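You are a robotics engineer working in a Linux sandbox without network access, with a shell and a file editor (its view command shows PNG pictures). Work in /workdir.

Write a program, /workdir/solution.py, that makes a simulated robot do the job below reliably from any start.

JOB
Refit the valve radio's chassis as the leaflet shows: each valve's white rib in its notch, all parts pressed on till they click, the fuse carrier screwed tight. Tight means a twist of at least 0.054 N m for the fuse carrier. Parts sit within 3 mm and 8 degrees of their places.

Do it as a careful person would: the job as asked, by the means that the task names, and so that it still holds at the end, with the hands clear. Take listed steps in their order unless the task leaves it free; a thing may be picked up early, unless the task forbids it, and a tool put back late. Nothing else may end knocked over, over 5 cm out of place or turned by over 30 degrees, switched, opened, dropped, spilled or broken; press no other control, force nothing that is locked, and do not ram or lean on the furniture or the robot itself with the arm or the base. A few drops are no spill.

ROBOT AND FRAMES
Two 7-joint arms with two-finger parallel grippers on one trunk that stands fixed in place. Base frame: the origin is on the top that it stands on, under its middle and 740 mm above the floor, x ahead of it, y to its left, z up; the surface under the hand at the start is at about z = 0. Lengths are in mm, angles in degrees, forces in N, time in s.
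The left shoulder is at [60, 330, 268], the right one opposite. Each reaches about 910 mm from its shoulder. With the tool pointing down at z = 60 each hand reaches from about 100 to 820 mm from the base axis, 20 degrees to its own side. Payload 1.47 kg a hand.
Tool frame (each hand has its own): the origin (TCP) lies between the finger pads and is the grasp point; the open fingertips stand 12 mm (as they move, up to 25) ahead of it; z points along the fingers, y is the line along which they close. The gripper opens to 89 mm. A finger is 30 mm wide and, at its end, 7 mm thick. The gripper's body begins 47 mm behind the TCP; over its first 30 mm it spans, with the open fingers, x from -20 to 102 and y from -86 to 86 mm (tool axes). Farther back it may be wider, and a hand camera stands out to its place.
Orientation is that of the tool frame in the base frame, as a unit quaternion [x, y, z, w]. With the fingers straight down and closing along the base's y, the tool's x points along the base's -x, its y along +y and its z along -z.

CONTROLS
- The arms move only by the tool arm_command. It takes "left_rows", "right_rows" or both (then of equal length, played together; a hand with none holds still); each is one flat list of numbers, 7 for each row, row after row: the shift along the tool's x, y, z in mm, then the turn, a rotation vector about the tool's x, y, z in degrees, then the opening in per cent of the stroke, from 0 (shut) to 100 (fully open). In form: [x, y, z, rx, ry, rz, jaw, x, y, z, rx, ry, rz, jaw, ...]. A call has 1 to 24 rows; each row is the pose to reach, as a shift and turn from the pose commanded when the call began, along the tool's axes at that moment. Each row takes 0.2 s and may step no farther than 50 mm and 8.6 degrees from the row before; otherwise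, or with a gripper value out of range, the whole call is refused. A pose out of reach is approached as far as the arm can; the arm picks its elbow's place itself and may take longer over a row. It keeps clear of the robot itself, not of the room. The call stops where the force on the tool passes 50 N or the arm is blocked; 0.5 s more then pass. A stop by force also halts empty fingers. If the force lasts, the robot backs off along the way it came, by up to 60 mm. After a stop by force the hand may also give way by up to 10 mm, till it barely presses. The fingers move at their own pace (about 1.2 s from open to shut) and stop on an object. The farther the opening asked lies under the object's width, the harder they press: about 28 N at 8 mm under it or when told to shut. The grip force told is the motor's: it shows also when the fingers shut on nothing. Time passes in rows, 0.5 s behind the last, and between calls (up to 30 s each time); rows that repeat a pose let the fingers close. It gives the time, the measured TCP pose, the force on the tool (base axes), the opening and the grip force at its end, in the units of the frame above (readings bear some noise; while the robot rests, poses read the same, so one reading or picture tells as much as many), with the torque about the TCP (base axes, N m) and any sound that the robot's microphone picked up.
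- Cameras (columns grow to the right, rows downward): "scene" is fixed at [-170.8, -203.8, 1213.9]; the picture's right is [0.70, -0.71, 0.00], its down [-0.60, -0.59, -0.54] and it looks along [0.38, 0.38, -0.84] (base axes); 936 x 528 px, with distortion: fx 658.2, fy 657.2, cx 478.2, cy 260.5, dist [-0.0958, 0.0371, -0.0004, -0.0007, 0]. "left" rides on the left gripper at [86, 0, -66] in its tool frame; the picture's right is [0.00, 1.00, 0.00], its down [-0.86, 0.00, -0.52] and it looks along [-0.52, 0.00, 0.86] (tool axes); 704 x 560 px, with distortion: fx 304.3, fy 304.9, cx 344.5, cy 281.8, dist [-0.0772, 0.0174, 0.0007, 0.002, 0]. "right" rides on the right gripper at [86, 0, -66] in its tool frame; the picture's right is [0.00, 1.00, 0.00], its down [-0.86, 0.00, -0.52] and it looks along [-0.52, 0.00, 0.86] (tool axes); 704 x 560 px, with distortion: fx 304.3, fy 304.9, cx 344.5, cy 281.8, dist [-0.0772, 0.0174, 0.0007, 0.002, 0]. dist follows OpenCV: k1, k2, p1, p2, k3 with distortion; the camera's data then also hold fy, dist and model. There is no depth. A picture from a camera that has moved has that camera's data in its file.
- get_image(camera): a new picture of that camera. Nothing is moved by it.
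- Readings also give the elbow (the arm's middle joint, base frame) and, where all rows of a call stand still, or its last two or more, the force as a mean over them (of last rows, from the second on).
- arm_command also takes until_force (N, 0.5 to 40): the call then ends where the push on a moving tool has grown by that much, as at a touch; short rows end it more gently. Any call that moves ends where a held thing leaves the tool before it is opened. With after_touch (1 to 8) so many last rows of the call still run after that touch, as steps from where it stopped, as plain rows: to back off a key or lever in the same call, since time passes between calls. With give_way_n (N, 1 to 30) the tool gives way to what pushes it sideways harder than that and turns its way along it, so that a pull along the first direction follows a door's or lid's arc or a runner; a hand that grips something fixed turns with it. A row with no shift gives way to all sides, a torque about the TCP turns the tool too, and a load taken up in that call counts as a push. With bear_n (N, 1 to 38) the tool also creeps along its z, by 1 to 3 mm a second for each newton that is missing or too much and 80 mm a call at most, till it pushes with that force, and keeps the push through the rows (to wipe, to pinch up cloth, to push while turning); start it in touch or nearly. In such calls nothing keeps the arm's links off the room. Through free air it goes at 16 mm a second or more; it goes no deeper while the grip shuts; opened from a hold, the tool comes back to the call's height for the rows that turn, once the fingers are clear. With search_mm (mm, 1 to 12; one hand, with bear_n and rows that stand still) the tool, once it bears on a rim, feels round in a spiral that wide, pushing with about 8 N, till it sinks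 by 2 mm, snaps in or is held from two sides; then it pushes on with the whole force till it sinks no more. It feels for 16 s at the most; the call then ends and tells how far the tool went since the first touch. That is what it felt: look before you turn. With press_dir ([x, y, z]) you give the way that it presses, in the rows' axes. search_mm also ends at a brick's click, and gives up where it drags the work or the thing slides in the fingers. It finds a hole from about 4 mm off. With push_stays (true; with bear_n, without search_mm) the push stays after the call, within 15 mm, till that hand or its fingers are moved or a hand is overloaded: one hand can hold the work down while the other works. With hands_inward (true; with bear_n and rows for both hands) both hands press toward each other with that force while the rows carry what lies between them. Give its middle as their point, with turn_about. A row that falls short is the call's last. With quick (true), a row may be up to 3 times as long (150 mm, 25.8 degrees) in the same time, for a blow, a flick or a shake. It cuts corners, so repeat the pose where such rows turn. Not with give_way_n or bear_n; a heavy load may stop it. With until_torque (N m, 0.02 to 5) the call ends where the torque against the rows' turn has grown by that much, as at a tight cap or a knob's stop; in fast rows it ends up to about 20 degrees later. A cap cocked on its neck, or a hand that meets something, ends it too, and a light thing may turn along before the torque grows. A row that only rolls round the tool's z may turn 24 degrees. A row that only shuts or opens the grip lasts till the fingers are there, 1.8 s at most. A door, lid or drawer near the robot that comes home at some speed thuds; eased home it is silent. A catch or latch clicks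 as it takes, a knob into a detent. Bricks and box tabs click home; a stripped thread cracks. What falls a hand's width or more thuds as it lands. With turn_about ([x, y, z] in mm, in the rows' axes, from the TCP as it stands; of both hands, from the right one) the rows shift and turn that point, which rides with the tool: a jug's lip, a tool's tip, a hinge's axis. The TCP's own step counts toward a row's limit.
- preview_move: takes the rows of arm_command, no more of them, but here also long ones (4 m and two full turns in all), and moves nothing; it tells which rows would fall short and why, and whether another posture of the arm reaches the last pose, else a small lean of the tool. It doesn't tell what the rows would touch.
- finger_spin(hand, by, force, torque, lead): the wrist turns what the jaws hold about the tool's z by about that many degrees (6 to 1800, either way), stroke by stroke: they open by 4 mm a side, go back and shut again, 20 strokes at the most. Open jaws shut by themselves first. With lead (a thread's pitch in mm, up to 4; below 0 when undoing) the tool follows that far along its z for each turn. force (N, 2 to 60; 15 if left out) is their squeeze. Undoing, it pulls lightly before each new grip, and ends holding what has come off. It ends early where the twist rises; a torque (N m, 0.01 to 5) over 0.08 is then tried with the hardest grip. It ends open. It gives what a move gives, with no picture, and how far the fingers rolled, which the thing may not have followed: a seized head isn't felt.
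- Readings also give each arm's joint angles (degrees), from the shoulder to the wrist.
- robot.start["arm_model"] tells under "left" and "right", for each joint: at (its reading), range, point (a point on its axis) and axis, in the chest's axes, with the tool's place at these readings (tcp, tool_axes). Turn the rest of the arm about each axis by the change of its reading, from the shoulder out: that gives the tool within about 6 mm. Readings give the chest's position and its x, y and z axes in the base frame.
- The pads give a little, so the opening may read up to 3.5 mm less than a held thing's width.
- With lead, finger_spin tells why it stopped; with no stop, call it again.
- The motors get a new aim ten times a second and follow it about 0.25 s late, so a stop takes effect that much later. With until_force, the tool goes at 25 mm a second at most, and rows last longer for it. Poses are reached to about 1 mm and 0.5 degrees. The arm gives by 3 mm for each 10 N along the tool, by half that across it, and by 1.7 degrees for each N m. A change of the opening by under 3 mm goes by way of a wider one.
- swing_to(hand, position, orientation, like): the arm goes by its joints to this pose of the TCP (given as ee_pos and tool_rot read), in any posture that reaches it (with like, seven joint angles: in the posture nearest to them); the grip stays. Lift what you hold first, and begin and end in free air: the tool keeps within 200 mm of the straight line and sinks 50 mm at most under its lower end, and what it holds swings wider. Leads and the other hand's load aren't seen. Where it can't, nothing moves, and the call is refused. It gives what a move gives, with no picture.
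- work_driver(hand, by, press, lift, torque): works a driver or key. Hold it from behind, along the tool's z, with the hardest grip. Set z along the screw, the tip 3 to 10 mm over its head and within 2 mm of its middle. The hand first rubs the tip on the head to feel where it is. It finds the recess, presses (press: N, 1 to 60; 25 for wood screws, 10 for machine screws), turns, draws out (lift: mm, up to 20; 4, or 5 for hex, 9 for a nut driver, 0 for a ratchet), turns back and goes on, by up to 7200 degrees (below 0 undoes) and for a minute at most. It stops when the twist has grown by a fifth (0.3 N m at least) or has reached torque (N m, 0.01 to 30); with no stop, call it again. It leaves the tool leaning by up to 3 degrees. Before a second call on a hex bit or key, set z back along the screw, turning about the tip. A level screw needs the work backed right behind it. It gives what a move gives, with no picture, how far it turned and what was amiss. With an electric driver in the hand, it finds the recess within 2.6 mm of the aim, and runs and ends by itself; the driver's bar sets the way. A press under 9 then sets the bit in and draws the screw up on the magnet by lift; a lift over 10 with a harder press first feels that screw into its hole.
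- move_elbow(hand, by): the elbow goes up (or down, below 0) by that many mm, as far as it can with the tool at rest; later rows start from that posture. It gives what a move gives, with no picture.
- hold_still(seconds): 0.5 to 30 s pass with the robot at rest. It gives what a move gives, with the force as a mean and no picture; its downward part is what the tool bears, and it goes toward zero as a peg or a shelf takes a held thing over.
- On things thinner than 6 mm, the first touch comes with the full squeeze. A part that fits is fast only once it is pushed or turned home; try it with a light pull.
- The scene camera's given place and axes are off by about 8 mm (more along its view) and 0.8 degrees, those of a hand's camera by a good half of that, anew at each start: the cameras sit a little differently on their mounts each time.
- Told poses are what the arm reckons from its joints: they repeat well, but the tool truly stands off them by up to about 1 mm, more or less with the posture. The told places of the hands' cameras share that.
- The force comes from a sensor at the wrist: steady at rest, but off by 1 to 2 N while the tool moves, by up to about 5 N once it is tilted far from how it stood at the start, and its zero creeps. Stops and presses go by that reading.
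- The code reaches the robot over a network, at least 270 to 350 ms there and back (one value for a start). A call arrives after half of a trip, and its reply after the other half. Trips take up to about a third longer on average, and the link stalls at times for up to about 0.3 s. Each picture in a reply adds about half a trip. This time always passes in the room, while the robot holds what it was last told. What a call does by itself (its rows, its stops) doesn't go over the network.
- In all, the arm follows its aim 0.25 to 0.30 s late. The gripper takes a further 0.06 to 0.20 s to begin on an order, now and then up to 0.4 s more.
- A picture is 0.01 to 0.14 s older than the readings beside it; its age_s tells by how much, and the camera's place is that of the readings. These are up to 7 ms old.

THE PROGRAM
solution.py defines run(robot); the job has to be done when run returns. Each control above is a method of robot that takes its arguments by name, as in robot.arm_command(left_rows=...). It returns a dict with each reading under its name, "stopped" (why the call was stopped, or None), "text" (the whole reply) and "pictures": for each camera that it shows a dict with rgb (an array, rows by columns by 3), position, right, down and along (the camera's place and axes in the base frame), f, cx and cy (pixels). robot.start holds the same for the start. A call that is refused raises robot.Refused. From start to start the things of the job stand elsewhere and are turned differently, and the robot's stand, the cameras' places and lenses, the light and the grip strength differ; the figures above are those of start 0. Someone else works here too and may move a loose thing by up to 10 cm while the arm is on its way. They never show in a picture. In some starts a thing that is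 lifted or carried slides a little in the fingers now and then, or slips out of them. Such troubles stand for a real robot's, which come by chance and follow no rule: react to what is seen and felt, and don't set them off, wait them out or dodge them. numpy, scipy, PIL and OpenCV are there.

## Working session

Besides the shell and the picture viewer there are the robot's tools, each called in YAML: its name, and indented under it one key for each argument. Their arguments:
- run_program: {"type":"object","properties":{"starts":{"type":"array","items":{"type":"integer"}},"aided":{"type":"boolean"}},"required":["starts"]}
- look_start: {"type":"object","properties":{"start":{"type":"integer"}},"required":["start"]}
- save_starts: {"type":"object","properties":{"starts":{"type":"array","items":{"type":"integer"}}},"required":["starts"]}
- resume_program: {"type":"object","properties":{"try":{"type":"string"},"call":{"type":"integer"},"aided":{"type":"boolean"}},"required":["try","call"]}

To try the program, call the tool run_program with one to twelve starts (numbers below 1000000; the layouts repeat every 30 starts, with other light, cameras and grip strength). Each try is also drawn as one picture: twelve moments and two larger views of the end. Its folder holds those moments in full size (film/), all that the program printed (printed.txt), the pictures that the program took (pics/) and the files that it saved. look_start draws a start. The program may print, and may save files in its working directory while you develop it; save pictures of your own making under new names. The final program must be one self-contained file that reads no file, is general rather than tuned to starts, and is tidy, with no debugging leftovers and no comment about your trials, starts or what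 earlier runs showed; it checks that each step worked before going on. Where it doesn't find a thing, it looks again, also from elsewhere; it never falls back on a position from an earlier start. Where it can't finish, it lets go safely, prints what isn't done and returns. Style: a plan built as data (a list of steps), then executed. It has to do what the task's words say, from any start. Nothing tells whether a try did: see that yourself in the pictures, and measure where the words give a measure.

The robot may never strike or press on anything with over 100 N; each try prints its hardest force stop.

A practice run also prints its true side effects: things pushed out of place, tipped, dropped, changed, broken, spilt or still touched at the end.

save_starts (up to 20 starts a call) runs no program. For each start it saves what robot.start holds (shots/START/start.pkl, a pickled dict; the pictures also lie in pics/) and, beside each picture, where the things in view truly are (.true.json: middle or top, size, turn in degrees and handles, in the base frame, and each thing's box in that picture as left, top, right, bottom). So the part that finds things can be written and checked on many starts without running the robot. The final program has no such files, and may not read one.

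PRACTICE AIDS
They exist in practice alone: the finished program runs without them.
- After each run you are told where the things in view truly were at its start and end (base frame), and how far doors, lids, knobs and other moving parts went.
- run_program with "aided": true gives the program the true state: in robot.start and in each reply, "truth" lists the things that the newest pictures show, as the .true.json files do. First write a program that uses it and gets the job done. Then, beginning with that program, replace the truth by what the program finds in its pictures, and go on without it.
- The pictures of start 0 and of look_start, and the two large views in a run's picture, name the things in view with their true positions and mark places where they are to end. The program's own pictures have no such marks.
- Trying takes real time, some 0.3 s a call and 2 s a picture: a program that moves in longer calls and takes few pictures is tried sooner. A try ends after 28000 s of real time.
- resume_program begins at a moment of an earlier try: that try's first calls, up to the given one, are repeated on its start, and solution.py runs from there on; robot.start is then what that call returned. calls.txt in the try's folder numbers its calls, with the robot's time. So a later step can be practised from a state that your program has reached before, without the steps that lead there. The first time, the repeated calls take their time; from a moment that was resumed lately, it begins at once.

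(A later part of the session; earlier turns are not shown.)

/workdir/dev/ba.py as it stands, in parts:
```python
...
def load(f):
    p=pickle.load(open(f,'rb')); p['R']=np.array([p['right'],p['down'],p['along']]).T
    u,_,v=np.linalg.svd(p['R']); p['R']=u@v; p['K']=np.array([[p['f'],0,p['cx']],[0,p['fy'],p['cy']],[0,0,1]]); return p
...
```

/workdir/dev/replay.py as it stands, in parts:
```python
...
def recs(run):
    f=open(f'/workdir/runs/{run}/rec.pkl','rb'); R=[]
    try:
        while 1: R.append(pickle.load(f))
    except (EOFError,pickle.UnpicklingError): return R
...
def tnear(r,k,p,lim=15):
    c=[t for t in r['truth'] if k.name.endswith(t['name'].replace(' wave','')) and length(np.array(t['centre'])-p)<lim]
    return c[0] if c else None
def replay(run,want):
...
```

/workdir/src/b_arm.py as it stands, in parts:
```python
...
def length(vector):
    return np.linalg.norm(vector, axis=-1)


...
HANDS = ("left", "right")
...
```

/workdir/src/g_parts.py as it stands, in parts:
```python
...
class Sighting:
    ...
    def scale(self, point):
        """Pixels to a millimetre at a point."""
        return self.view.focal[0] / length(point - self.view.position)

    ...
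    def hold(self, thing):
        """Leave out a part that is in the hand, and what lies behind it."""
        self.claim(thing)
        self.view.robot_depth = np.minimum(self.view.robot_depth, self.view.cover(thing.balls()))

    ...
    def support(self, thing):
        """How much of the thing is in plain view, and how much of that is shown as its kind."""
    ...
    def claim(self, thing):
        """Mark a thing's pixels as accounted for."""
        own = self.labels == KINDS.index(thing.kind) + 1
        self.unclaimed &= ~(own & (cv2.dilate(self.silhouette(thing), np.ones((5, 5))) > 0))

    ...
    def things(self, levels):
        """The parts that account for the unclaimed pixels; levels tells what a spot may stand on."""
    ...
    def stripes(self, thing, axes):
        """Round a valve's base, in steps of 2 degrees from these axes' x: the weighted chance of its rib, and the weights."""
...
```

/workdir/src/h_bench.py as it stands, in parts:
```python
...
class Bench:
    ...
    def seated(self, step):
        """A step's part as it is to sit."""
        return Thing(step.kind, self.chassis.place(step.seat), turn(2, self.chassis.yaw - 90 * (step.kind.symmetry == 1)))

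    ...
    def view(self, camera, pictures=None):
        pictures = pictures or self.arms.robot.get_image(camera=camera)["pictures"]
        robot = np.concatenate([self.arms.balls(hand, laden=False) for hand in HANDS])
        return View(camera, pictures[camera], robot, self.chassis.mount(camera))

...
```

```bash
cd /workdir; cat dev/harness.py dev/replay.py dev/t32.py dev/core.py dev/mock1.py dev/vw.py; ls runs; ls runs/012_start90/pics 2>/dev/null | head -50
```

```text
# ================================================================ DEV HARNESS
import os, pickle, time
np.set_printoptions(precision=1, suppress=True, linewidth=200, floatmode='fixed')
LOG = open('log.txt', 'w'); REC = open('rec.pkl', 'wb')
def log(*a): print(*a, file=LOG, flush=True)
class Spy:
    def __init__(s, r): s.r = r; s.start = r.start; s.Refused = r.Refused; s.n = 0; s.truth = r.start.get('truth'); s.t = 0
    def __getattr__(s, name):
        def f(**kw):
            try: o = getattr(s.r, name)(**kw)
            except s.r.Refused as e: log('   REFUSED', name, str(e)[:150]); s.n += REFUSALS_COUNT; raise
            s.n += 1
            if name == 'get_image': s.truth = o.get('truth'); s.pic = {k: v for k, v in o['pictures'][kw['camera']].items() if k != 'rgb'}; return o
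            h = kw.get('hand') or ('left' if 'left_rows' in kw else 'right'); s.t = o['time']
            ex = [l[:400 if name == 'finger_spin' else 110].replace('tool went since the first touch', 'went') for l in o['text'].split('\n') if l and not re.match(r'(time|left_|right_|chest|head pan|(left|right) joints allow|stopped in|truth)', l)]
            rows = kw.get(h + '_rows')
            log('  ', s.n, name[:5], h[0], o['time'], {k: v for k, v in kw.items() if not k.endswith('rows') and k not in ('position', 'orientation', 'like', 'hand', 'press_dir')} or '', np.array(o[h + '_ee_pos']), 'F', np.array(o[h + '_wrist_force']), 'M', *o[h + '_moment'], 'o', o[h + '_opening'], o[h + '_finger_force'], re.sub(r'.*hand\): ', '', o['stopped'] or '').replace('the force on the tool changed by as much as was asked', 'TOUCH')[:150 if name == 'finger_spin' else 40], *ex)
            return o
        return f
REFUSALS_COUNT = 1; MOVES = []
def truths(spy):
    T = spy.truth; T = (T['things'] if isinstance(T, dict) else T) or []
    return T
def true_near(spy, kind, middle):
    c = [t for t in truths(spy) if kind.name.endswith(t['name'].replace(' wave', ''))]
    return min(c, key=lambda t: length(np.array(t['centre']) - middle)) if c else None
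def describe(spy, thing, frame=np.eye(3)):
    t = true_near(spy, thing.kind, thing.middle)
    if t is None: return 'no truth'
    y = '' if not thing.kind.symmetry else 'yaw %.1f' % wrap(t['yaw'] - 90 * (thing.kind.symmetry == 1) - bearing(thing.axes[:, 0]), 360 / thing.kind.symmetry)
    return '%s %s tilt %s' % ((np.array(t['centre']) - thing.middle) @ frame, y, t.get('tilt'))
def instrument(F):
    spy, b = F.robot, F.bench; look = b.look; F.target = None
    def look2(hand, *a, **k):
        t0 = time.process_time(); s = look(hand, *a, **k); A = F.arms; extra = ''; R = A.pose(hand)[1]; R = turn(2, bearing(R[:, 1]) - 90)
        if F.grip: extra = 'held true-est(tool) ' + describe(spy, F.held(), R)
        elif F.target is not None: extra = 'target true-est ' + describe(spy, F.target, R) + ' doubt %.1f trust %.1f%s' % (F.target.doubt, F.target.trust, '' if F.target.seen == b.looks else ' UNSEEN')
        log('  ', spy.n, 'look', hand[0], 'chassis %d/%d' % (s.chassis_found, s.chassis_due), s.as_told(b.chassis.place((0, 0, 45))) - b.chassis.place((0, 0, 45)) if s.chassis_found else '', extra, 'cpu %.1f' % (time.process_time() - t0))
        pickle.dump(dict(call=spy.n, hand=hand, pic=spy.pic, truth=truths(spy), joints={h: A.joints(h) for h in HANDS}, opening={h: A.opening(h) for h in HANDS}, tcp=A.pose(hand), eye=s.true_eye, told_eye=(s.view.position, s.view.axes), found=s.chassis_found, state=b.chassis.state.copy(), leaflet=b.leaflet,
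                         fitted=[(KINDS.index(st.kind), st.seat) for st in b.fitted], held=F.grip and (KINDS.index(F.kind), F.held().foot, F.held().axes), loose=[(KINDS.index(t.kind), t.foot, t.axes, t.trust, t.doubt, t.seen == b.looks) for t in b.loose], phase=F.phase), REC); REC.flush()
        return s
    b.look = look2; F.phase = 'survey'; mv = F.arms.move
    def move(hand, position=None, axes=None, **k):
        r = mv(hand, position, axes, **k)
        if position is not None and not r: MOVES.append((spy.n, hand, F.phase, F.arms.aim[hand], F.arms.pose(hand), F.arms.joints(hand), k))
        return r
    F.arms.move = move
    def wrapm(name, before):
        m = getattr(F, name)
        def g(*a, **k):
            F.phase = name; before(*a, **k)
            try: return m(*a, **k)
            except Trouble as e: log('TROUBLE', e); raise
            finally: F.target = None; F.phase = 'other'
        setattr(F, name, g)
    def bp(thing, hand, grip, stop): F.target = thing; log('== pick', thing.kind.name, hand, thing.foot, 'pitch %.0f' % np.degrees(np.arccos(min(1, -grip.axes[2, 2]))), 'cost %.0f' % stop.cost, 'standing' if thing.standing else 'LYING')
    def bf(step): F.target = b.seated(step); log('== fit', step.kind.name, F.target.foot, 'tcp z %.1f' % F.grip.tool(F.target)[0][2])
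    wrapm('pick', bp); wrapm('fit', bf); wrapm('set_down', lambda *a: log('== set down'))
    sv = F.scout.survey
    def survey():
        sv(); log('SURVEY', spy.t, 'chassis', b.chassis.state[12:], 'leaflet', np.array(b.leaflet), 'edges', b.edges, b.edge_found, 'stock', ''.join(str(len(b.stock(k))) for k in KINDS), 'cpu %.0f' % time.process_time())
    F.scout.survey = survey
_init, _run = Fitter.__init__, run
def _init2(self, robot): _init(self, robot); instrument(self)
Fitter.__init__ = _init2
def run(robot):
    spy = Spy(robot)
    try: _run(spy)
    finally: print('time', spy.t, 'cpu %.0f' % time.process_time()); log('END', spy.t); pickle.dump(MOVES, open('moves.pkl', 'wb'))
import sys; sys.path.insert(0,'/workdir/dev')
from core import *
import pickle
def recs(run):
    f=open(f'/workdir/runs/{run}/rec.pkl','rb'); R=[]
    try:
        while 1: R.append(pickle.load(f))
    except (EOFError,pickle.UnpicklingError): return R
def picture(run,r):
    for d in (0,-1,-2,-3,1):
        f=f'/workdir/runs/{run}/pics/{r["call"]+d:03d}_{r["hand"]}'
        if os.path.exists(f+'.json') and length(np.subtract(json.load(open(f+'.json'))['position'],r['pic']['position']))<.01: return cv2.imread(f+'.png')[...,::-1].copy()
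import os
LAYERS=unpack_network()
def tnear(r,k,p,lim=15):
    c=[t for t in r['truth'] if k.name.endswith(t['name'].replace(' wave','')) and length(np.array(t['centre'])-p)<lim]
    return c[0] if c else None
def replay(run,want):
    R=recs(run); C=Chassis(); C.guess(*R[0]['state'][[12,13,15]]); B=Bench.__new__(Bench); B.chassis=C; B.leaflet=R[0]['leaflet']; B.edges=np.array([900,1200])
    for r in R:
        rgb=picture(run,r)
        if rgb is None: continue
        B.fitted=[Step(KINDS[k],s,None) for k,s in r['fitted']]; pic={**r['pic'],'rgb':rgb,'position':r['tcp'][0]+r['tcp'][1]@(86.4,0,-66.3)}
        v=View(r['hand'],pic,screens(r),C.mount(r['hand'])); C.fit(v,B.built()); v.correct(C.mount(r['hand']))
        if want(r):
            loose=[Thing(KINDS[k],f,A) for k,f,A,*_ in r['loose']]; held=Thing(KINDS[r['held'][0]],*r['held'][1:]) if r['held'] else None
            yield r,B,Sighting(v,LAYERS,B.screens(),loose+[B.seated(s) for s in B.fitted]+[held]*bool(held)),loose,held
from replay import *
out=[]
for run in sys.argv[2:]:
    for r,B,S,loose,held in replay(run,lambda r:r['phase'] in('pick','fit')):
        p,A=r['tcp']; Y=turn(2,bearing(A[:,1])-90); d=dict(run=run,call=r['call'],phase=r['phase'],held=bool(held),pitch=np.degrees(np.arccos(min(1,-A[2,2]))))
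        if held:
            t=tnear(r,held.kind,held.middle,30)
            if not t: continue
            f=S.in_hand(held,p,A); d.update(k=held.kind.name,e0=(t['centre']-held.middle)@Y,e=(t['centre']-f.middle)@Y,tilt=t['tilt'],ax=f.axes[:,2]@Y,doubt=f.doubt,sup=S.support(f))
            if held.kind.symmetry==1 and held.standing:
                st=S.stripes(f,f.axes); b=rib_bearing(st); d.update(rib=None if b is None else wrap(t['yaw']-90-b-bearing(f.axes[:,0])),face=wrap(t['yaw']-90-bearing(A[:,0])))
        elif r['phase']=='pick' and loose:
            k=min(loose,key=lambda u:length(np.cross(u.middle-p,A[:,2]+(0,0,-.001)) if -A[2,2]>.99 else (u.middle-p)[:2])); t=tnear(r,k.kind,k.middle)
            if not t or not k.standing: continue
            for s in B.fitted: S.claim(B.seated(s))
            F=[u for u in S.things(B.levels) if u.kind is k.kind and length(u.middle-k.middle)<15]; d.update(k=k.kind.name,h=p[2],e=(t['centre']-F[0].middle)@Y if F else None)
            if F:
                f=F[0]; d.update(doubt=f.doubt,scale=S.scale(f.middle))
                if k.kind.symmetry==1: b=rib_bearing(S.stripes(f,np.eye(3))); d.update(rib=None if b is None else wrap(t['yaw']-90-b),face=wrap(t['yaw']-90-bearing(A[:,0])))
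                elif k.kind.breadth: d.update(yaw=wrap(t['yaw']-bearing(f.axes[:,0]),360/k.kind.symmetry))
        elif r['phase']=='fit':
            u=B.seated(B.fitted[-1]); d.update(k=u.kind.name,sup=S.support(u))
        out.append(d)
pickle.dump(out,open(sys.argv[1],'wb'))
import sys,glob,json,time; sys.path.insert(0,'/workdir/dev')
from vw import *
for f in sorted(glob.glob('/workdir/src/[a-y]_*.py')): exec(compile(open(f).read(),f,'exec'))
np.set_printoptions(precision=2,suppress=True,linewidth=170)
LAY={int(k):v for k,v in json.load(open('/workdir/dev/layouts.json')).items()}
def screens(p): return np.concatenate([np.r_[arm_balls(h,p['joints'][h]),carry_balls(hand_balls(p['opening'][h]),*tool_pose(h,p['joints'][h]))] for h in HANDS])
def mkview(p): return View(p['hand'],p,screens(p))
"""kinematic mock with true things: feasibility of the plan on all layouts"""
from labels import *
class Mock:
    class Refused(Exception): pass
    def __init__(s,n):
        s.start=pickle.load(open(f'/workdir/shots/{n}/start.pkl','rb')); s.q={h:np.array(s.start[h+'_joint angles']) for h in HANDS}; s.t=0; s.ns=0; s.op={h:88.8 for h in HANDS}; s.job=None
    def rep(s,text=''):
        r={'text':text,'stopped':None,'time':s.t}
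        for h in HANDS:
            p,R=tool_pose(h,s.q[h]); r.update({h+'_ee_pos':p,h+'_tool_rot':Rotation.from_matrix(R).as_quat(),h+'_joint angles':s.q[h],h+'_opening':s.op[h],h+'_wrist_force':[0,0,0],h+'_moment':[0,0,0]})
        return r
    def swing_to(s,hand,position,orientation,like): s.t+=swing_time(s.q[hand],np.array(like)); s.q[hand]=np.array(like); s.ns+=1; return s.rep()
    def finger_spin(s,**k): s.t+=8; return s.rep('twist')
    def arm_command(s,**k):
        h='left' if 'left_rows' in k else 'right'; rows=np.reshape(k[h+'_rows'],(-1,7)); s.t+=.85+.2*len(rows); p,R=tool_pose(h,s.q[h])
        if length(rows[-1,:3])>1e-6:
            q=glide(h,s.q[h],R@rows[-1,:3])[-1]
            if np.isnan(q).any(): print('   glide fails',p.round(),(R@rows[-1,:3]).round())
            else: s.q[h]=q
        o=rows[-1,6]*.888
        if abs(s.op[h]-o-12)>.01: s.op[h]=o+12 if abs(s.op[h]-o-22)<.01 and s.job.way_up is not None and length(rows[-1,:3])<1e-6 and len(rows)==1 else o
        return s.rep('heard: snap')
def fake(job,n):
    b=job.bench; b.chassis.state=CAL[n]['state'].copy(); r=ROOM[str(n)]; b.leaflet=r['leaf']; b.edges=np.array([r['back'],r['edge']]); b.edge_found=True; b.covered[:]=1
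    b.loose=[Thing(k,f,A,1,3) for k,f,A in static_things(n)]
    class S:
        chassis_found=100
        as_told=staticmethod(lambda p:p)
    def look(hand,held=None):
        b.looks+=1; job.robot.t+=.6
        for t in b.loose: t.seen=b.looks
        return S
    b.look=look; job.scout.find_rib=lambda t:True
if __name__=='__main__':
  for n in map(int,sys.argv[1:]):
    t=time.time(); m=Mock(n); job=m.job=Fitter(m); fake(job,n); log=[]; pick=job.pick; sd=job.set_down
    def p2(th,h,g,st): log.append(h[0]+('%d'%round(np.degrees(np.arccos(-g.axes[2,2].clip(-1,1)))) if g.axes[2,2]>-.99 else '')); return pick(th,h,g,st)
    def s2(near): log.append('<'+job.kind.name.split()[-2]+'>'); return sd(near)
    job.pick=p2; job.set_down=s2
    ok=[job.carry_out(s) for s in PLAN]
    print(n,sum(ok),'cpu %.0f sim %.0f swings %d'%(time.time()-t,m.t,m.ns),' '.join(log),flush=True)
import pickle,glob,cv2,numpy as np
def folder(n): return (glob.glob(f'/workdir/runs/008_start{n}')+glob.glob(f'/workdir/runs/009_start{n}')+glob.glob(f'/workdir/runs/010_start{n}'))[0]
def views(n):
    V=pickle.load(open(folder(n)+'/views.pkl','rb'))
    for p in V: p['rgb']=cv2.imdecode(p['rgb'],1)
    return V
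def sheet(ims,cols,scale=1.0):
    ims=[cv2.resize(i,None,fx=scale,fy=scale,interpolation=cv2.INTER_AREA) if scale!=1 else i for i in ims]
    h=max(i.shape[0] for i in ims); w=max(i.shape[1] for i in ims)
    S=np.zeros((h*((len(ims)+cols-1)//cols),w*cols,3),'u1')
    for k,i in enumerate(ims): S[k//cols*h:k//cols*h+i.shape[0],k%cols*w:k%cols*w+i.shape[1]]=i
    return S
def save(S,name='t'): cv2.imwrite(f'/workdir/pics/{name}.png',np.ascontiguousarray(S[...,::-1]))
002_start1
004_start8
005_start8
006_start1
006_start15
006_start8
006_start9
007_start2
007_start3
007_start38
007_start68
007_start7
007_start8
008_start0
008_start1
008_start10
008_start11
008_start2
008_start3
008_start4
008_start5
008_start6
008_start7
008_start8
008_start9
009_start12
009_start13
009_start14
009_start15
009_start16
009_start17
009_start18
009_start19
009_start20
009_start21
009_start22
009_start23
010_start24
010_start25
010_start26
010_start27
010_start28
010_start29
011_start25
011_start8
012_start100
012_start101
012_start102
012_start90
012_start91
012_start92
012_start93
012_start94
012_start95
012_start96
012_start97
012_start99
013_start93
014_start93
015_start93
016_start93
017_start93
018_start93
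019_start93
020_start93
000_left.json
000_left.png
000_right.json
000_right.png
000_scene.json
000_scene.png
007_left.json
007_left.png
010_left.json
010_left.png
014_left.json
014_left.png
017_left.json
017_left.png
020_left.json
020_left.png
022_left.json
022_left.png
025_left.json
025_left.png
030_right.json
030_right.png
033_right.json
033_right.png
035_right.json
035_right.png
038_right.json
038_right.png
041_right.json
041_right.png
046_left.json
046_left.png
049_left.json
049_left.png
053_left.json
053_left.png
057_left.json
057_left.png
059_left.json
059_left.png
063_left.json
063_left.png
066_left.json
066_left.png
070_left.json
070_left.png
074_left.json
074_left.png
076_left.json
076_left.png
```

```bash
cd /workdir/dev; python3 - <<'EOF'
s=open('replay.py').read()
a=s.index('def picture(run,r):'); b=s.index('import os')
s=s[:a]+'''_IDX={}
def picture(run,r):
    if run not in _IDX: _IDX[run]=[(f,np.array(json.load(open(f))['position'])) for f in sorted(glob.glob(f'/workdir/runs/{run}/pics/*_*t.json'))]
    c=[f for f,p in _IDX[run] if f.endswith(r['hand']+'.json') and length(p-r['pic']['position'])<.09]
    if c: return cv2.imread(min(c,key=lambda f:abs(int(os.path.basename(f).split('_')[0])-r['call']))[:-5]+'.png')[...,::-1].copy()
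'''+s[b:]
open('replay.py','w').write(s)
EOF
python3 - <<'EOF'
import sys; sys.path.insert(0,'/workdir/dev')
from replay import *
R=recs('012_start90'); print(len(R)); print(R[0]['call'],R[0]['hand'],R[0]['pic'])
for f in sorted(glob.glob('/workdir/runs/012_start90/pics/0[0-2]*t.json')): print(f[-16:],json.load(open(f))['position'])
print(sum(picture('012_start90',r) is not None for r in R))
EOF
```

```text
278
13 left {'position': array([353.8, 354.4, 345.4]), 'right': array([-0.88, -0.47,  0.  ]), 'down': array([-0.45,  0.85,  0.28]), 'along': array([-0.13,  0.24, -0.96]), 'f': 304.3, 'cx': 344.5, 'cy': 281.8, 'fy': 304.9, 'dist': array([-0.08,  0.02,  0.  ,  0.  ,  0.  ]), 'model': 'radial', 'age_s': 0.052}
cs/000_left.json [-17.7, 732.0, 406.2]
s/000_right.json [369.5, 79.7, 340.1]
cs/007_left.json [364.7, 210.2, 576.4]
cs/010_left.json [470.0, 702.1, 512.1]
cs/014_left.json [491.5, -254.6, 492.6]
cs/017_left.json [353.8, 354.4, 345.4]
cs/020_left.json [215.7, 479.4, 328.2]
cs/022_left.json [402.5, 431.2, 355.1]
cs/025_left.json [211.1, 278.9, 359.3]
278
```

```bash
cd /workdir/dev; export OMP_NUM_THREADS=1 OPENBLAS_NUM_THREADS=1; (time timeout 560 python3 t32.py /tmp/e1.pkl 012_start90 012_start91 012_start94 012_start96) > /tmp/o1 2>&1 & (time timeout 560 python3 t32.py /tmp/e2.pkl 012_start93 012_start95 012_start101 012_start99) > /tmp/o2 2>&1; wait; tail -5 /tmp/o1 /tmp/o2
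```

```text
tail: option used in invalid context -- 5
```

```bash
cd /workdir/dev; cat /tmp/o1 /tmp/o2; cat > t33.py <<'EOF'
import pickle,numpy as np,sys
np.set_printoptions(precision=1,suppress=True,linewidth=170,floatmode='fixed')
D=sum((pickle.load(open(f,'rb')) for f in ('/tmp/e1.pkl','/tmp/e2.pkl')),[])
ks=sorted({d['k'] for d in D if 'k' in d})
print('pre-grasp')
for k in ks:
    E=[d for d in D if d.get('k')==k and d['phase']=='pick' and not d['held']]
    e=np.array([d['e'] for d in E if d['e'] is not None])
    if len(e): print('%-20s n%3d miss %d mean'%(k,len(E),len(E)-len(e)),e.mean(0)[:2],'sd',e.std(0)[:2],'max',abs(e).max(0)[:2], 'yaw',np.round([d['yaw'] for d in E if 'yaw' in d]).astype(int).tolist() or '')
print('ribs'); print(sorted((int(d['face']),None if d['rib'] is None else round(d['rib'],1)) for d in D if 'rib' in d and not d['held']))
print('ribs held'); print([(d['k'][:3],None if d['rib'] is None else round(d['rib'],1)) for d in D if 'rib' in d and d['held']])
print('in hand')
for k in ks:
    E=[d for d in D if d.get('k')==k and d['held']]
    if E:
        e0=np.array([d['e0'] for d in E]); e=np.array([d['e'] for d in E]); ax=np.degrees([d['ax'][:2] for d in E])
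        print('%-20s n%3d e0'%(k,len(E)),e0.mean(0),e0.std(0),'e',e.mean(0),e.std(0),abs(e).max(0),'ax',ax.mean(0),ax.std(0),'sup',np.min([d['sup'] for d in E],0))
print('post')
for k in ks:
    E=np.array([d['sup'] for d in D if d.get('k')==k and d['phase']=='fit' and not d['held']])
    if len(E): print('%-20s n%3d'%(k,len(E)),E.min(0),np.sort(E[:,1])[:6])
EOF
python3 t33.py
```

```text
real	1m56.421s
user	1m53.254s
sys	0m1.853s

real	2m39.757s
user	2m35.860s
sys	0m2.782s
pre-grasp
black valve          n 20 miss 0 mean [-1.3  0.2] sd [0.9 0.6] max [2.4 1.5] yaw 
blue valve           n 16 miss 0 mean [-1.2 -0.2] sd [0.8 0.3] max [2.8 1.0] yaw 
brown knob           n  2 miss 0 mean [-1.4  0.7] sd [0.7 0.1] max [2.1 0.8] yaw 
fuse carrier         n 22 miss 2 mean [0.9 1.3] sd [3.5 2.1] max [13.5  6.7] yaw 
gold valve           n 16 miss 0 mean [-0.8 -0.1] sd [0.4 0.6] max [1.6 1.6] yaw 
green coil           n 14 miss 0 mean [-0.7 -0.2] sd [0.4 0.6] max [1.5 1.1] yaw 
orange capacitor     n 76 miss 0 mean [ 0.3 -0.1] sd [0.6 0.5] max [1.8 1.3] yaw 
purple coil          n  2 miss 0 mean [-1.6 -0.1] sd [0.3 0.1] max [1.9 0.3] yaw 
red valve            n 14 miss 0 mean [-0.5 -0.1] sd [0.9 0.5] max [2.1 0.8] yaw 
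screening can        n 49 miss 0 mean [0.2 0.4] sd [0.9 0.8] max [2.7 2.5] yaw 
silver valve         n 16 miss 0 mean [-0.7 -0.2] sd [1.1 0.6] max [2.7 1.3] yaw 
square filter can    n 34 miss 0 mean [0.2 0.2] sd [0.5 0.5] max [1.5 1.1] yaw [0, -2, 0, 2, -2, 0, 1, 0, 1, 0, -2, -2, -1, -1, 2, 1, -2, -3, 0, 1, 1, 0, 1, 0, -1, -2, 0, -1, -1, 0, 1, 1, 0, 0]
white voltage link   n 20 miss 0 mean [0.3 0.1] sd [1.0 0.7] max [2.7 1.5] yaw [9, -13, -2, 0, 5, -6, 1, -14, -2, -2, -3, 4, -3, -6, 4, -12, -16, -7, 6, -9]
yellow coil          n 12 miss 0 mean [-1.4 -0.0] sd [0.9 0.8] max [2.9 1.6] yaw 
ribsTraceback (most recent call last):
  File "/workdir/dev/t33.py", line 10, in <module>
    print('ribs'); print(sorted((int(d['face']),None if d['rib'] is None else round(d['rib'],1)) for d in D if 'rib' in d and not d['held']))
                         ~~~~~~^^^^^^^^^^^^^^^^^^^^^^^^^^^^^^^^^^^^^^^^^^^^^^^^^^^^^^^^^^^^^^^^^^^^^^^^^^^^^^^^^^^^^^^^^^^^^^^^^^^^^^^^^^^^^
TypeError: '<' not supported between instances of 'float' and 'NoneType'
```

```bash
cd /workdir/dev; sed -i "s/print(sorted((int(d\['face'\]),None if d\['rib'\] is None else round(d\['rib'\],1))/print(sorted((int(d['face']),99 if d['rib'] is None else round(float(d['rib']),1))/; s/None if d\['rib'\] is None else round(d\['rib'\],1)/None if d['rib'] is None else round(float(d['rib']),1)/" t33.py; python3 t33.py | sed -n '16,$p'; python3 - <<'EOF'
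import pickle,numpy as np
np.set_printoptions(precision=1,suppress=True,linewidth=170,floatmode='fixed')
D=sum((pickle.load(open(f,'rb')) for f in ('/tmp/e1.pkl','/tmp/e2.pkl')),[])
for k in ('black valve','blue valve','silver valve','fuse carrier'):
    print(k,'; '.join('%s h%d p%d %s'%(d['run'][9:],d['h'],d['pitch'],None if d['e'] is None else d['e'][:2]) for d in D if d.get('k')==k and d['phase']=='pick' and not d['held']))
EOF
```

```text
ribs
[(-75, 99), (-74, 99), (-60, 99), (-59, 99), (-59, 99), (-59, 99), (-45, 99), (-45, 99), (-45, 99), (-44, 99), (-44, 99), (-44, 99), (-30, 3.8), (-30, 99), (-30, 99), (-30, 99), (-30, 99), (-30, 99), (-29, 99), (-29, 99), (-15, 2.9), (-15, 99), (-15, 99), (-15, 99), (-15, 99), (-15, 99), (-15, 99), (-14, 99), (0, -1.3), (0, -0.9), (0, 0.3), (0, 0.3), (0, 0.4), (0, 1.1), (0, 1.5), (0, 2.0), (0, 2.1), (0, 99), (0, 99), (0, 99), (0, 99), (0, 99), (0, 99), (0, 99), (0, 99), (0, 99), (0, 99), (0, 99), (0, 99), (0, 99), (0, 99), (0, 99), (0, 99), (0, 99), (0, 99), (0, 99), (14, 0.8), (14, 99), (14, 99), (14, 99), (14, 99), (15, 99), (29, 99), (29, 99), (29, 99), (30, 99), (30, 99), (30, 99), (30, 99), (30, 99), (30, 99), (30, 99), (30, 99), (30, 99), (30, 99), (30, 99), (30, 99), (30, 99), (119, 99), (120, 99), (179, 99), (179, 99)]
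ribs held
[('blu', None), ('blu', None), ('blu', -2.8), ('gol', 2.8), ('gol', None), ('gol', None), ('red', -1.5), ('red', None), ('red', None), ('sil', None), ('sil', 3.2), ('sil', None), ('bla', None), ('bla', None), ('bla', None), ('blu', None), ('blu', None), ('blu', None), ('gol', 5.7), ('gol', None), ('gol', 1.5), ('sil', None), ('sil', None), ('sil', None), ('bla', None), ('bla', None), ('bla', None), ('blu', None), ('blu', None), ('blu', None), ('gol', 3.8), ('gol', 1.2), ('gol', -3.1), ('red', 1.8), ('red', None), ('red', 2.9), ('sil', -2.3), ('sil', None), ('sil', None), ('bla', 0.9), ('bla', None), ('bla', None), ('blu', 1.2), ('blu', None), ('blu', 4.8), ('gol', -1.7), ('gol', -0.2), ('gol', 2.8), ('red', 1.0), ('red', -4.2), ('red', 1.0), ('sil', None), ('sil', 2.6), ('sil', 1.6), ('bla', None), ('bla', None), ('bla', None), ('blu', None), ('blu', None), ('blu', None), ('gol', None), ('gol', None), ('gol', None), ('red', None), ('red', None), ('red', None), ('sil', None), ('sil', None), ('sil', None), ('bla', None), ('bla', None), ('bla', 2.0), ('blu', None), ('blu', None), ('blu', None), ('gol', None), ('gol', None), ('gol', None), ('red', None), ('red', None), ('red', None), ('sil', -2.7), ('sil', None), ('sil', None), ('bla', None), ('bla', None), ('bla', 1.3), ('blu', -6.8), ('blu', None), ('blu', -2.7), ('gol', 6.1), ('gol', 3.1), ('gol', -1.8), ('red', 0.9), ('red', -3.1), ('red', -6.0), ('sil', 1.9), ('sil', -1.4), ('sil', -0.2), ('bla', None), ('bla', None), ('bla', 6.2), ('bla', None), ('bla', None), ('bla', 0.7), ('blu', 3.5), ('blu', None), ('blu', None), ('gol', -0.2), ('gol', None), ('gol', 0.3), ('red', -5.5), ('red', None), ('red', None), ('sil', None), ('sil', None), ('sil', -5.6), ('bla', None), ('bla', None), ('bla', None), ('bla', None), ('bla',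 None), ('bla', None)]
in hand
black valve          n 30 e0 [-0.6  0.5 -0.2] [1.3 0.7 0.5] e [ 0.1 -0.1 -0.8] [1.0 0.7 1.2] [2.1 1.9 3.2] ax [ 0.2 -1.2] [1.6 2.2] sup [1.0 1.0]
blue valve           n 24 e0 [-0.9  0.0 -0.3] [1.6 0.6 1.0] e [-0.6 -0.0 -0.4] [1.3 0.7 2.8] [2.9 1.7 7.2] ax [0.5 0.1] [1.0 0.6] sup [1.0 0.8]
brown knob           n  1 e0 [ 1.4 -0.2 -0.1] [0.0 0.0 0.0] e [ 1.3 -0.5 -2.1] [0.0 0.0 0.0] [1.3 0.5 2.1] ax [ 0.3 -0.8] [0.0 0.0] sup [1.0 1.0]
fuse carrier         n 23 e0 [ 1.6  0.9 -0.7] [1.9 2.0 2.1] e [ 1.5  0.9 -0.5] [2.0 2.1 6.4] [ 7.3  6.9 25.8] ax [-0.1 -0.1] [0.4 0.6] sup [0.0 0.0]
gold valve           n 24 e0 [-0.6  0.1 -0.3] [1.0 0.5 1.0] e [-0.1  0.1 -1.9] [1.0 0.6 0.8] [1.9 1.1 3.8] ax [0.9 0.1] [1.0 0.5] sup [0.9 1.0]
green coil           n 21 e0 [-1.0  0.0 -0.0] [0.9 0.5 0.3] e [-1.3 -0.0  0.4] [0.7 0.5 0.9] [2.7 1.1 2.9] ax [-0.6 -0.1] [0.7 0.4] sup [1.0 1.0]
orange capacitor     n114 e0 [-0.0 -0.0 -1.0] [1.5 0.4 3.3] e [-1.2 -0.3  0.2] [1.2 0.5 1.2] [3.1 1.3 7.6] ax [-1.5 -0.3] [1.0 0.5] sup [1.0 1.0]
purple coil          n  3 e0 [1.9 0.7 0.2] [0.4 0.1 0.2] e [ 1.0  0.3 -0.4] [0.4 0.2 0.1] [1.6 0.6 0.5] ax [-1.0 -0.6] [0.0 0.4] sup [1.0 1.0]
red valve            n 21 e0 [ 0.6  0.1 -0.1] [0.9 0.4 0.3] e [ 0.6 -0.1 -1.6] [0.9 0.5 0.9] [2.6 1.0 3.2] ax [-0.1 -0.2] [0.8 0.6] sup [0.9 0.9]
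screening can        n 72 e0 [ 0.2  0.1 -0.2] [1.8 0.5 0.4] e [ 0.9  0.1 -0.8] [1.4 0.6 1.0] [4.2 1.9 2.6] ax [ 0.8 -0.1] [1.0 0.6] sup [0.4 1.0]
silver valve         n 24 e0 [-1.9 -0.1 -0.1] [1.1 0.4 0.5] e [-1.7 -0.3  0.7] [0.9 0.5 2.2] [3.5 1.2 9.5] ax [0.1 0.0] [1.3 0.7] sup [1.0 1.0]
square filter can    n 51 e0 [ 0.3  0.1 -0.1] [1.4 0.5 0.4] e [-0.4  0.1  0.4] [1.3 0.6 1.4] [4.4 1.5 6.3] ax [-0.6  0.1] [0.8 0.6] sup [0.9 0.9]
white voltage link   n 23 e0 [ 0.7 -0.0 -0.2] [1.5 0.6 0.5] e [ 0.6 -0.0 -0.0] [1.5 0.6 7.3] [ 2.9  1.0 25.8] ax [-0.0  0.0] [0.4 0.6] sup [0.0 0.0]
yellow coil          n 15 e0 [0.7 0.2 0.0] [1.4 0.6 0.4] e [ 0.3  0.1 -0.3] [1.3 0.6 2.0] [2.9 1.7 5.8] ax [-0.5 -0.3] [0.5 0.7] sup [0.1 0.9]
post
black valve          n  8 [1.0 1.0] [1.0 1.0 1.0 1.0 1.0 1.0]
blue valve           n  8 [1.0 1.0] [1.0 1.0 1.0 1.0 1.0 1.0]
brown knob           n 21 [1.0 1.0] [1.0 1.0 1.0 1.0 1.0 1.0]
fuse carrier         n  6 [1.0 0.9] [0.9 1.0 1.0 1.0 1.0 1.0]
gold valve           n  8 [1.0 1.0] [1.0 1.0 1.0 1.0 1.0 1.0]
green coil           n  7 [1.0 1.0] [1.0 1.0 1.0 1.0 1.0 1.0]
orange capacitor     n 13 [1.0 1.0] [1.0 1.0 1.0 1.0 1.0 1.0]
purple coil          n  1 [1.0 1.0] [1.0]
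red valve            n  7 [1.0 1.0] [1.0 1.0 1.0 1.0 1.0 1.0]
screening can        n 24 [0.6 1.0] [1.0 1.0 1.0 1.0 1.0 1.0]
silver valve         n  8 [1.0 0.9] [0.9 1.0 1.0 1.0 1.0 1.0]
square filter can    n 16 [1.0 1.0] [1.0 1.0 1.0 1.0 1.0 1.0]
white voltage link   n  7 [1.0 0.9] [0.9 0.9 0.9 0.9 0.9 1.0]
yellow coil          n  6 [1.0 1.0] [1.0 1.0 1.0 1.0 1.0 1.0]
black valve 90 h202 p0 [ 0.1 -0.3]; 90 h127 p0 [-0.5 -0.7]; 91 h201 p0 [-1.4  0.9]; 91 h128 p0 [-2.0  0.8]; 94 h202 p0 [-0.4  0.3]; 94 h128 p0 [-1.6  0.1]; 96 h206 p30 [0.8 0.6]; 96 h130 p30 [-0.1  0.8]; 93 h202 p0 [-1.8  0.5]; 93 h127 p0 [-2.4  0.5]; 95 h202 p0 [-1.1  0.3]; 95 h127 p0 [-2.0  0.2]; 101 h202 p0 [-0.8  0.4]; 101 h127 p0 [-1.0  0.2]; 101 h202 p0 [-1.9  0.8]; 101 h127 p0 [-2.0  0.6]; 99 h202 p0 [-1.8 -1.5]; 99 h128 p0 [-1.4 -1.1]; 99 h202 p0 [-2.0  0.5]; 99 h127 p0 [-2.2  0.5]
blue valve 90 h184 p0 [-1.8  0.2]; 90 h108 p0 [-1.8  0.3]; 91 h188 p30 [ 0.1 -0.5]; 91 h112 p30 [0.2 0.1]; 94 h188 p30 [-0.8  0.0]; 94 h111 p30 [-0.6 -0.1]; 96 h184 p0 [-0.9  0.1]; 96 h108 p0 [-1.0  0.0]; 93 h187 p15 [-1.7 -0.4]; 93 h110 p15 [-1.7 -0.2]; 95 h184 p0 [-0.7 -1.0]; 95 h108 p0 [-1.1 -0.6]; 101 h183 p0 [-1.7 -0.7]; 101 h108 p0 [-1.2 -0.5]; 99 h184 p0 [-2.8 -0.0]; 99 h108 p0 [-2.4  0.0]
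silver valve 90 h192 p0 [-2.7 -0.6]; 90 h124 p0 [-1.1 -1.3]; 91 h195 p14 [-1.2  0.2]; 91 h126 p14 [ 0.3 -0.5]; 94 h195 p14 [-1.4 -0.3]; 94 h126 p15 [-0.2 -0.7]; 96 h192 p0 [-1.3  0.7]; 96 h124 p0 [0.4 0.7]; 93 h192 p0 [-1.0  0.1]; 93 h125 p0 [0.0 0.1]; 95 h192 p0 [-0.8 -0.5]; 95 h124 p0 [ 1.7 -0.7]; 101 h192 p0 [-2.5 -0.7]; 101 h125 p0 [-0.9 -0.7]; 99 h195 p15 [-1.3  0.7]; 99 h127 p14 [ 1.0 -0.3]
fuse carrier 90 h170 p0 [0.2 1.2]; 90 h170 p0 [0.4 6.7]; 90 h170 p0 [5.6 5.8]; 90 h61 p0 [0.1 1.2]; 90 h170 p0 [5.7 5.2]; 90 h61 p0 [13.5  3.3]; 91 h170 p0 [-0.2 -0.1]; 91 h60 p0 [-1.0  0.5]; 96 h169 p0 [-0.6 -0.2]; 96 h61 p0 None; 93 h174 p30 [-0.1  0.7]; 93 h63 p29 None; 93 h170 p0 [-0.2  0.2]; 93 h60 p0 [-0.8  0.1]; 95 h173 p14 [0.2 0.2]; 95 h63 p15 [-1.0 -0.3]; 95 h170 p0 [-0.0  0.9]; 95 h61 p0 [-0.4  0.3]; 101 h169 p0 [-0.3  0.5]; 101 h61 p0 [-1.0  0.3]; 99 h170 p0 [-1.2  0.1]; 99 h61 p0 [-1.5 -0.1]
```

```bash
cd /workdir/dev; export OMP_NUM_THREADS=1 OPENBLAS_NUM_THREADS=1; cat > t34.py <<'EOF'
from replay import *
out=[]
for run in sys.argv[2:]:
    for r,B,S,loose,held in replay(run,lambda r:any(KINDS[k].symmetry==1 and seen for k,*_,seen in r['loose'])):
        if held: S.hold(held)
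        for s in B.fitted: S.claim(B.seated(s))
        S.unclaimed&=np.isin(S.labels,[i+1 for i,k in enumerate(KINDS) if k.symmetry==1])
        for f in S.things(B.levels):
            t=tnear(r,f.kind,f.middle)
            if t and f.standing and not t.get('tilt'):
                out.append(dict(run=run,call=r['call'],k=f.kind.name,st=S.stripes(f,np.eye(3)),true=t['yaw']-90,scale=S.scale(f.foot),doubt=f.doubt,eye=S.view.position-f.foot,sup=S.support(f),e=t['centre']-f.middle))
pickle.dump(out,open(sys.argv[1],'wb'))
EOF
python3 - <<'EOF'
import sys; sys.path.insert(0,'/workdir/dev')
from core import *
for n in range(0,30,4):
    s=pickle.load(open(f'/workdir/shots/{n}/start.pkl','rb'))
    print(n,*[((s['pictures'][h]['position']-np.array(s[h+'_ee_pos']))@Rotation.from_quat(s[h+'_tool_rot']).as_matrix(), s['pictures'][h]['along']@Rotation.from_quat(s[h+'_tool_rot']).as_matrix(),s['pictures'][h]['f']) for h in HANDS])
EOF
(timeout 560 python3 t34.py /tmp/r1.pkl 012_start90 012_start91 012_start94 012_start96 012_start100) > /tmp/o1 2>&1 & (timeout 560 python3 t34.py /tmp/r2.pkl 012_start93 012_start95 012_start101 012_start99 012_start102) > /tmp/o2 2>&1; wait; cat /tmp/o1 /tmp/o2
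```

```text
0 (array([ 84.1 ,   0.23, -65.5 ]), array([-0.52,  0.  ,  0.86]), 304.3) (array([ 86.5,  -1. , -65.8]), array([-0.52,  0.  ,  0.86]), 304.3)
4 (array([ 87.9,  -1.1, -65.3]), array([-0.52,  0.  ,  0.86]), 304.3) (array([ 86.2,   0.8, -66.7]), array([-0.52,  0.  ,  0.86]), 304.3)
8 (array([ 88.1 ,  -0.69, -65.6 ]), array([-0.52, -0.  ,  0.85]), 304.3) (array([ 86.1,   0.9, -66.5]), array([-0.52, -0.  ,  0.85]), 304.3)
12 (array([ 87.23,  -1.74, -65.93]), array([-0.52, -0.  ,  0.86]), 304.3) (array([ 86.8 ,   0.69, -66.4 ]), array([-0.52,  0.  ,  0.86]), 304.3)
16 (array([ 87.8,   0.6, -66. ]), array([-0.52,  0.  ,  0.86]), 304.3) (array([ 85.77,   0.43, -66.66]), array([-0.52,  0.  ,  0.86]), 304.3)
20 (array([ 85.1,  -0.6, -65.8]), array([-0.52, -0.  ,  0.86]), 304.3) (array([ 87.3,  -0.1, -66.3]), array([-0.52, -0.  ,  0.86]), 304.3)
24 (array([ 84.7 ,  -0.26, -65.9 ]), array([-0.52, -0.  ,  0.86]), 304.3) (array([ 87.2,  -0.4, -66.5]), array([-0.52, -0.  ,  0.86]), 304.3)
28 (array([ 85.3,  -1.7, -66. ]), array([-0.52, -0.  ,  0.86]), 304.3) (array([ 86.9,   0.3, -66.6]), array([-0.52, -0.  ,  0.86]), 304.3)
```

```bash
cd /workdir; cat dev/fits.py; grep -n "== fit" -A9 runs/012_start96/log.txt | cut -c1-210 | sed -n '1,24p;58,100p'
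```

```text
import glob,re,sys,numpy as np,collections
pat=sys.argv[1]; show=sys.argv[2:] ; S=collections.defaultdict(collections.Counter)
num=lambda s:np.array([float(x) for x in s.split()])
for f in sorted(glob.glob(f'runs/{pat}/log.txt')):
    T=open(f).read().split('== ')
    for b in T:
        if not b.startswith('fit'): continue
        m=re.match(r'fit (.*?) \[.*tcp z ([\d.]+)',b); name,z=m[1],float(m[2]); seq=[]; F0=None; p0=None; first=None
        for l in b.split('\n')[1:]:
            a=re.match(r'\s*(\d+) (arm_c|finge) . [\d.]+ (\{.*?\})? ?\[(.*?)\] F \[(.*?)\]',l)
            if l.startswith('TROUBLE'): seq.append('FAIL'); break
            if not a: continue
            p,F=num(a[4]),num(a[5]); o=a[3] or ''
            if not o and not seq: F0,p0,first=F,p,a[1]; continue
            if not o and 'heard' not in l: continue
            k='S' if 'search' in o else 'P' if 'bear' in o else 'T' if 'until' in o else 'spin' if 'torque' in o else 'm'
            seq.append('%s(%.1f,%.1f,%.1f|%.0f,%.0f,%.0f)%s'%(k,*(p-p0)[:2],p[2]-z,*(F-F0),'*' if 'snap' in l else '')+('pop' if 'pop' in l else ''))
        S[name.split()[-1] if 'filter' not in name else 'filter'][''.join(s[0]+('*' if '*' in s else '') for s in seq)]+=1
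        if any(s in name for s in show) and not (len(seq)==1 and '*' in seq[0]): print(f.split('/')[1][4:],first,name.split()[0],*seq)
for k,v in S.items(): print(k,dict(v))
60:== fit brown knob [260.4  45.3  47.7] tcp z 76.9
61-   61 swing r 145.0  [260.2  45.9 160.7] F [-0.2 -0.1  0.1] M 0.03 -0.04 0.0 o 27.6 28.1 
62-   62 look r chassis 209/270 [-0.0 -0.9  0.5] held true-est(tool) no truth cpu 0.4
63-   63 arm_c r 148.0  [260.5  44.0  95.6] F [-0.1 -0.4 -0.1] M 0.06 -0.02 0.0 o 27.6 27.6 
64-   64 look r chassis 137/210 [-0.2 -1.1  0.5] held true-est(tool) no truth cpu 0.1
65-   65 arm_c r 149.8  [260.3  44.2  95.7] F [ 0.0 -0.2 -0.1] M 0.03 0.01 0.0 o 27.6 28.1 
66-   66 arm_c r 152.1 {'until_force': 4} [260.7  44.4  77.5] F [ 0.1  0.8 -0.8] M 0.0 -0.07 0.03 o 27.6 27.8 TOUCH; the commanded pose now lies on th heard: snap
67-   67 arm_c r 153.5  [260.3  44.6  78.5] F [-0.2  0.0  0.5] M 0.0 -0.03 0.0 o 37.7 0.1 
68-   68 arm_c r 155.4  [259.7  44.3 161.7] F [-0.3 -0.1  0.0] M 0.01 -0.04 -0.01 o 37.7 0.1 
69-   69 look r chassis 206/273 [ 0.1 -0.6  0.2] target true-est no truth doubt 0.0 trust 0.0 UNSEEN cpu 0.5
--
80:== fit brown knob [260.2 -18.8  47.7] tcp z 77.3
81-   79 swing r 173.5  [260.3 -18.5 160.9] F [-0.1 -0.1  0.1] M 0.03 -0.02 -0.01 o 27.6 27.9 
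82-   80 look r chassis 121/142 [ 0.6 -1.3 -0.1] held true-est(tool) no truth cpu 0.4
83-   81 arm_c r 176.4  [260.9 -20.2  95.4] F [-0.5  0.1  0.1] M -0.01 -0.07 0.0 o 27.6 27.9 
84-   82 look r chassis 78/106 [ 0.5 -1.2 -0.2] held true-est(tool) no truth cpu 0.2
85-   83 arm_c r 178.3  [260.9 -20.2  95.6] F [-0.5  0.2  0.0] M -0.03 -0.07 -0.01 o 27.6 27.5 
86-   84 arm_c r 179.9 {'until_force': 4} [260.5 -20.2  87.5] F [-0.7 -0.2  0.5] M -0.03 -0.02 0.0 o 27.6 27.5 TOUCH; the commanded pose now lies on th
87-   85 arm_c r 183.3 {'bear_n': 8, 'search_mm': 3} [260.0 -20.3  77.7] F [0.0 0.7 1.2] M 0.0 -0.05 -0.03 o 27.6 27.9 it sank and bears again, or is held from the right went: [-1.0, -0.4, -9.9] heard: snap
88-   86 arm_c r 184.7  [259.9 -20.3  77.6] F [-0.4  0.0  0.4] M -0.01 -0.06 -0.01 o 37.7 0.0 
89-   87 arm_c r 186.6  [259.6 -20.8 161.1] F [-0.4 -0.2  0.2] M 0.03 -0.04 -0.01 o 37.7 0.2 
--
102:== fit brown knob [260.2 -83.2  47.6] tcp z 79.9
103-   99 swing r 205.8  [ 569.4 -244.0  214.8] F [0.2 0.1 0.0] M -0.01 0.04 0.0 o 28.1 28.1 
246-   216 look l chassis 225/259 [1.0 0.7 0.1] held true-est(tool) [-1.1 -0.2  0.2]  tilt 1 cpu 0.3
247-   217 arm_c l 410.7  [416.3 -95.6 139.0] F [0.1 0.3 0.0] M -0.05 0.02 -0.01 o 18.7 27.0 
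248-   218 look l chassis 184/233 [1.0 0.8 0.1] held true-est(tool) [-0.8 -0.1 -0.2]  tilt 1 cpu 0.4
249-   219 arm_c l 412.8  [417.0 -95.1 138.7] F [ 0.2  0.0 -0.3] M 0.0 0.03 -0.01 o 18.7 27.4 
250-   220 arm_c l 414.9 {'until_force': 4} [416.5 -95.6 125.2] F [-0.1 -0.2  0.3] M 0.0 0.02 -0.01 o 18.7 27.5 TOUCH; the commanded pose now lies on th
251-   221 finge l 442.2 {'by': 360, 'force': 15, 'torque': 0.07, 'lead': 1.0} [416.4 -95.7 124.0] F [ 0.4 -0.1 -0.2] M 0.02 0.06 -0.01 o 28.3 0.1  fingers rolled: 360.0 strokes: 3
252-   222 finge l 478.7 {'by': 360, 'force': 15, 'torque': 0.07, 'lead': 1.0} [416.5 -96.2 122.5] F [ 0.3  0.2 -0.2] M -0.02 0.04 -0.01 o 28.3 0.0 the twist at the wrist rose to the torque asked for fingers ro
253-   223 arm_c l 479.8  [416.5 -96.2 122.5] F [ 0.3  0.0 -0.1] M 0.0 0.04 -0.01 o 28.3 0.0 
--
287:== fit white voltage link [416.3 -58.8  82.1] tcp z 120.6
288-   254 swing r 534.2  [ 546.0 -192.7  294.5] F [-0.4 -0.3  0.2] M 0.05 -0.05 0.0 o 23.9 28.1 
289-   255 swing r 535.9  [416.6 -55.5 168.2] F [-0.7 -0.8  0.2] M 0.14 -0.1 0.03 o 23.9 27.9 
290-   256 look r chassis 75/94 [ 0.4 -1.0  0.3] held true-est(tool) [ 0.2  0.4 -0.7] yaw 0.7 tilt 0 cpu 0.5
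291-   257 arm_c r 538.5  [417.1 -57.1 134.8] F [-0.3 -0.9  0.3] M 0.14 -0.04 0.01 o 23.9 27.7 
292-   258 look r chassis 71/88 [ 0.4 -0.6  0.4] held true-est(tool) [ 0.6 -0.1 -0.3] yaw 0.3 tilt 0 cpu 0.2
293-   259 arm_c r 540.4  [416.0 -56.1 136.1] F [-0.4 -0.8  0.2] M 0.12 -0.06 0.02 o 23.9 28.2 
294-   260 arm_c r 542.4 {'until_force': 4} [416.0 -55.6 122.1] F [-1.8  1.7 -1.6] M 0.14 -0.03 0.0 o 23.9 28.1 TOUCH; the commanded pose now lies on th heard: snap
295-   261 arm_c r 543.9  [416.6 -56.2 123.0] F [-0.5 -0.7  0.3] M 0.12 -0.08 0.02 o 34.1 0.0 
296-   262 arm_c r 545.4  [417.1 -56.1 169.1] F [-0.7 -1.2  0.3] M 0.17 -0.11 0.02 o 34.1 0.0 
--
308:== fit orange capacitor [415.4  62.1  45.2] tcp z 93.1
309-   273 swing r 564.5  [414.6  61.8 177.4] F [ 0.0 -0.2 -0.2] M 0.04 0.0 0.0 o 24.7 28.0 
310-   274 look r chassis 178/241 [-0.1 -1.1  0.1] held true-est(tool) [-0.1 -0.7 -0.5]  tilt 0 cpu 0.4
311-   275 arm_c r 568.2  [416.8  61.7 110.5] F [ 0.0 -0.1 -0.4] M 0.02 -0.01 0.01 o 24.7 27.9 
312-   276 look r chassis 163/208 [ 0.1 -0.9  0.1] held true-est(tool) [-0.0 -0.7  0.4]  tilt 0 cpu 0.4
313-   277 arm_c r 570.4  [414.8  61.6 111.6] F [-0.3 -0.4 -0.2] M 0.06 -0.04 0.01 o 24.7 27.8 
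314-   278 arm_c r 572.1 {'until_force': 4} [415.1  61.7 102.2] F [ 0.0  0.9 -0.3] M 0.1 -0.01 0.0 o 24.7 27.7 TOUCH; the commanded pose now lies on th
315-   279 arm_c r 588.9 {'bear_n': 8, 'search_mm': 3} [414.6  62.5  93.6] F [-0.3 -0.3  0.3] M 0.01 -0.03 0.01 o 24.7 27.6 it sank and bears again, or is held from the right went: [-0.4, 0.7, -5.5] heard: snap
316-   280 arm_c r 590.3  [414.7  62.5  93.6] F [-0.2 -0.4  0.5] M 0.06 -0.03 0.0 o 34.3 0.1 
317-   281 arm_c r 592.2  [415.1  62.1 177.3] F [-0.2 -0.4  0.3] M 0.06 -0.03 0.01 o 34.3 0.0 
--
329:== fit orange capacitor [415.3   5.0  45.1] tcp z 93.0
330-   292 swing r 610.0  [414.3   5.3 176.6] F [-0.2 -0.2  0.0] M 0.04 -0.02 0.0 o 24.7 27.6 
331-   293 look r chassis 144/192 [ 0.1 -0.7  0.1] held true-est(tool) [-0.5 -0.7  0.3]  tilt 0 cpu 0.4
332-   294 arm_c r 613.7  [416.5   4.0 111.3] F [-0.1 -0.1 -0.1] M 0.01 -0.01 0.0 o 24.7 28.1 
333-   295 look r chassis 86/134 [ 0.4 -0.7  0.0] held true-est(tool) [-1.1  0.0 -0.4]  tilt 1 cpu 0.4
334-   296 arm_c r 615.9  [415.9   4.7 111.4] F [ 0.1 -0.2  0.1] M 0.03 0.01 0.0 o 24.7 28.0 
335-   297 arm_c r 617.6 {'until_force': 4} [415.1   4.5 102.8] F [-0.4 -0.3 -0.3] M 0.04 -0.01 0.0 o 24.7 28.2 TOUCH; the commanded pose now lies on th
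336-   298 arm_c r 630.6 {'bear_n': 8, 'search_mm': 3} [415.2   4.1  94.3] F [-0.2  0.2  0.6] M 0.1 0.04 0.05 o 24.7 27.5 it sank and bears again, or is held from the right went: [0.0, -0.5, -4.9] heard: snap
337-   299 arm_c r 632.1  [415.2   4.0  94.2] F [-0.2 -0.2  0.2] M 0.05 -0.02 0.0 o 34.3 0.1 
338-   300 arm_c r 634.0  [414.3   3.9 176.5] F [-0.1 -0.4  0.5] M 0.06 -0.01 0.0 o 34.3 0.1 
--
350:== fit square filter can [352.4 125.0  45.1] tcp z 91.4
```

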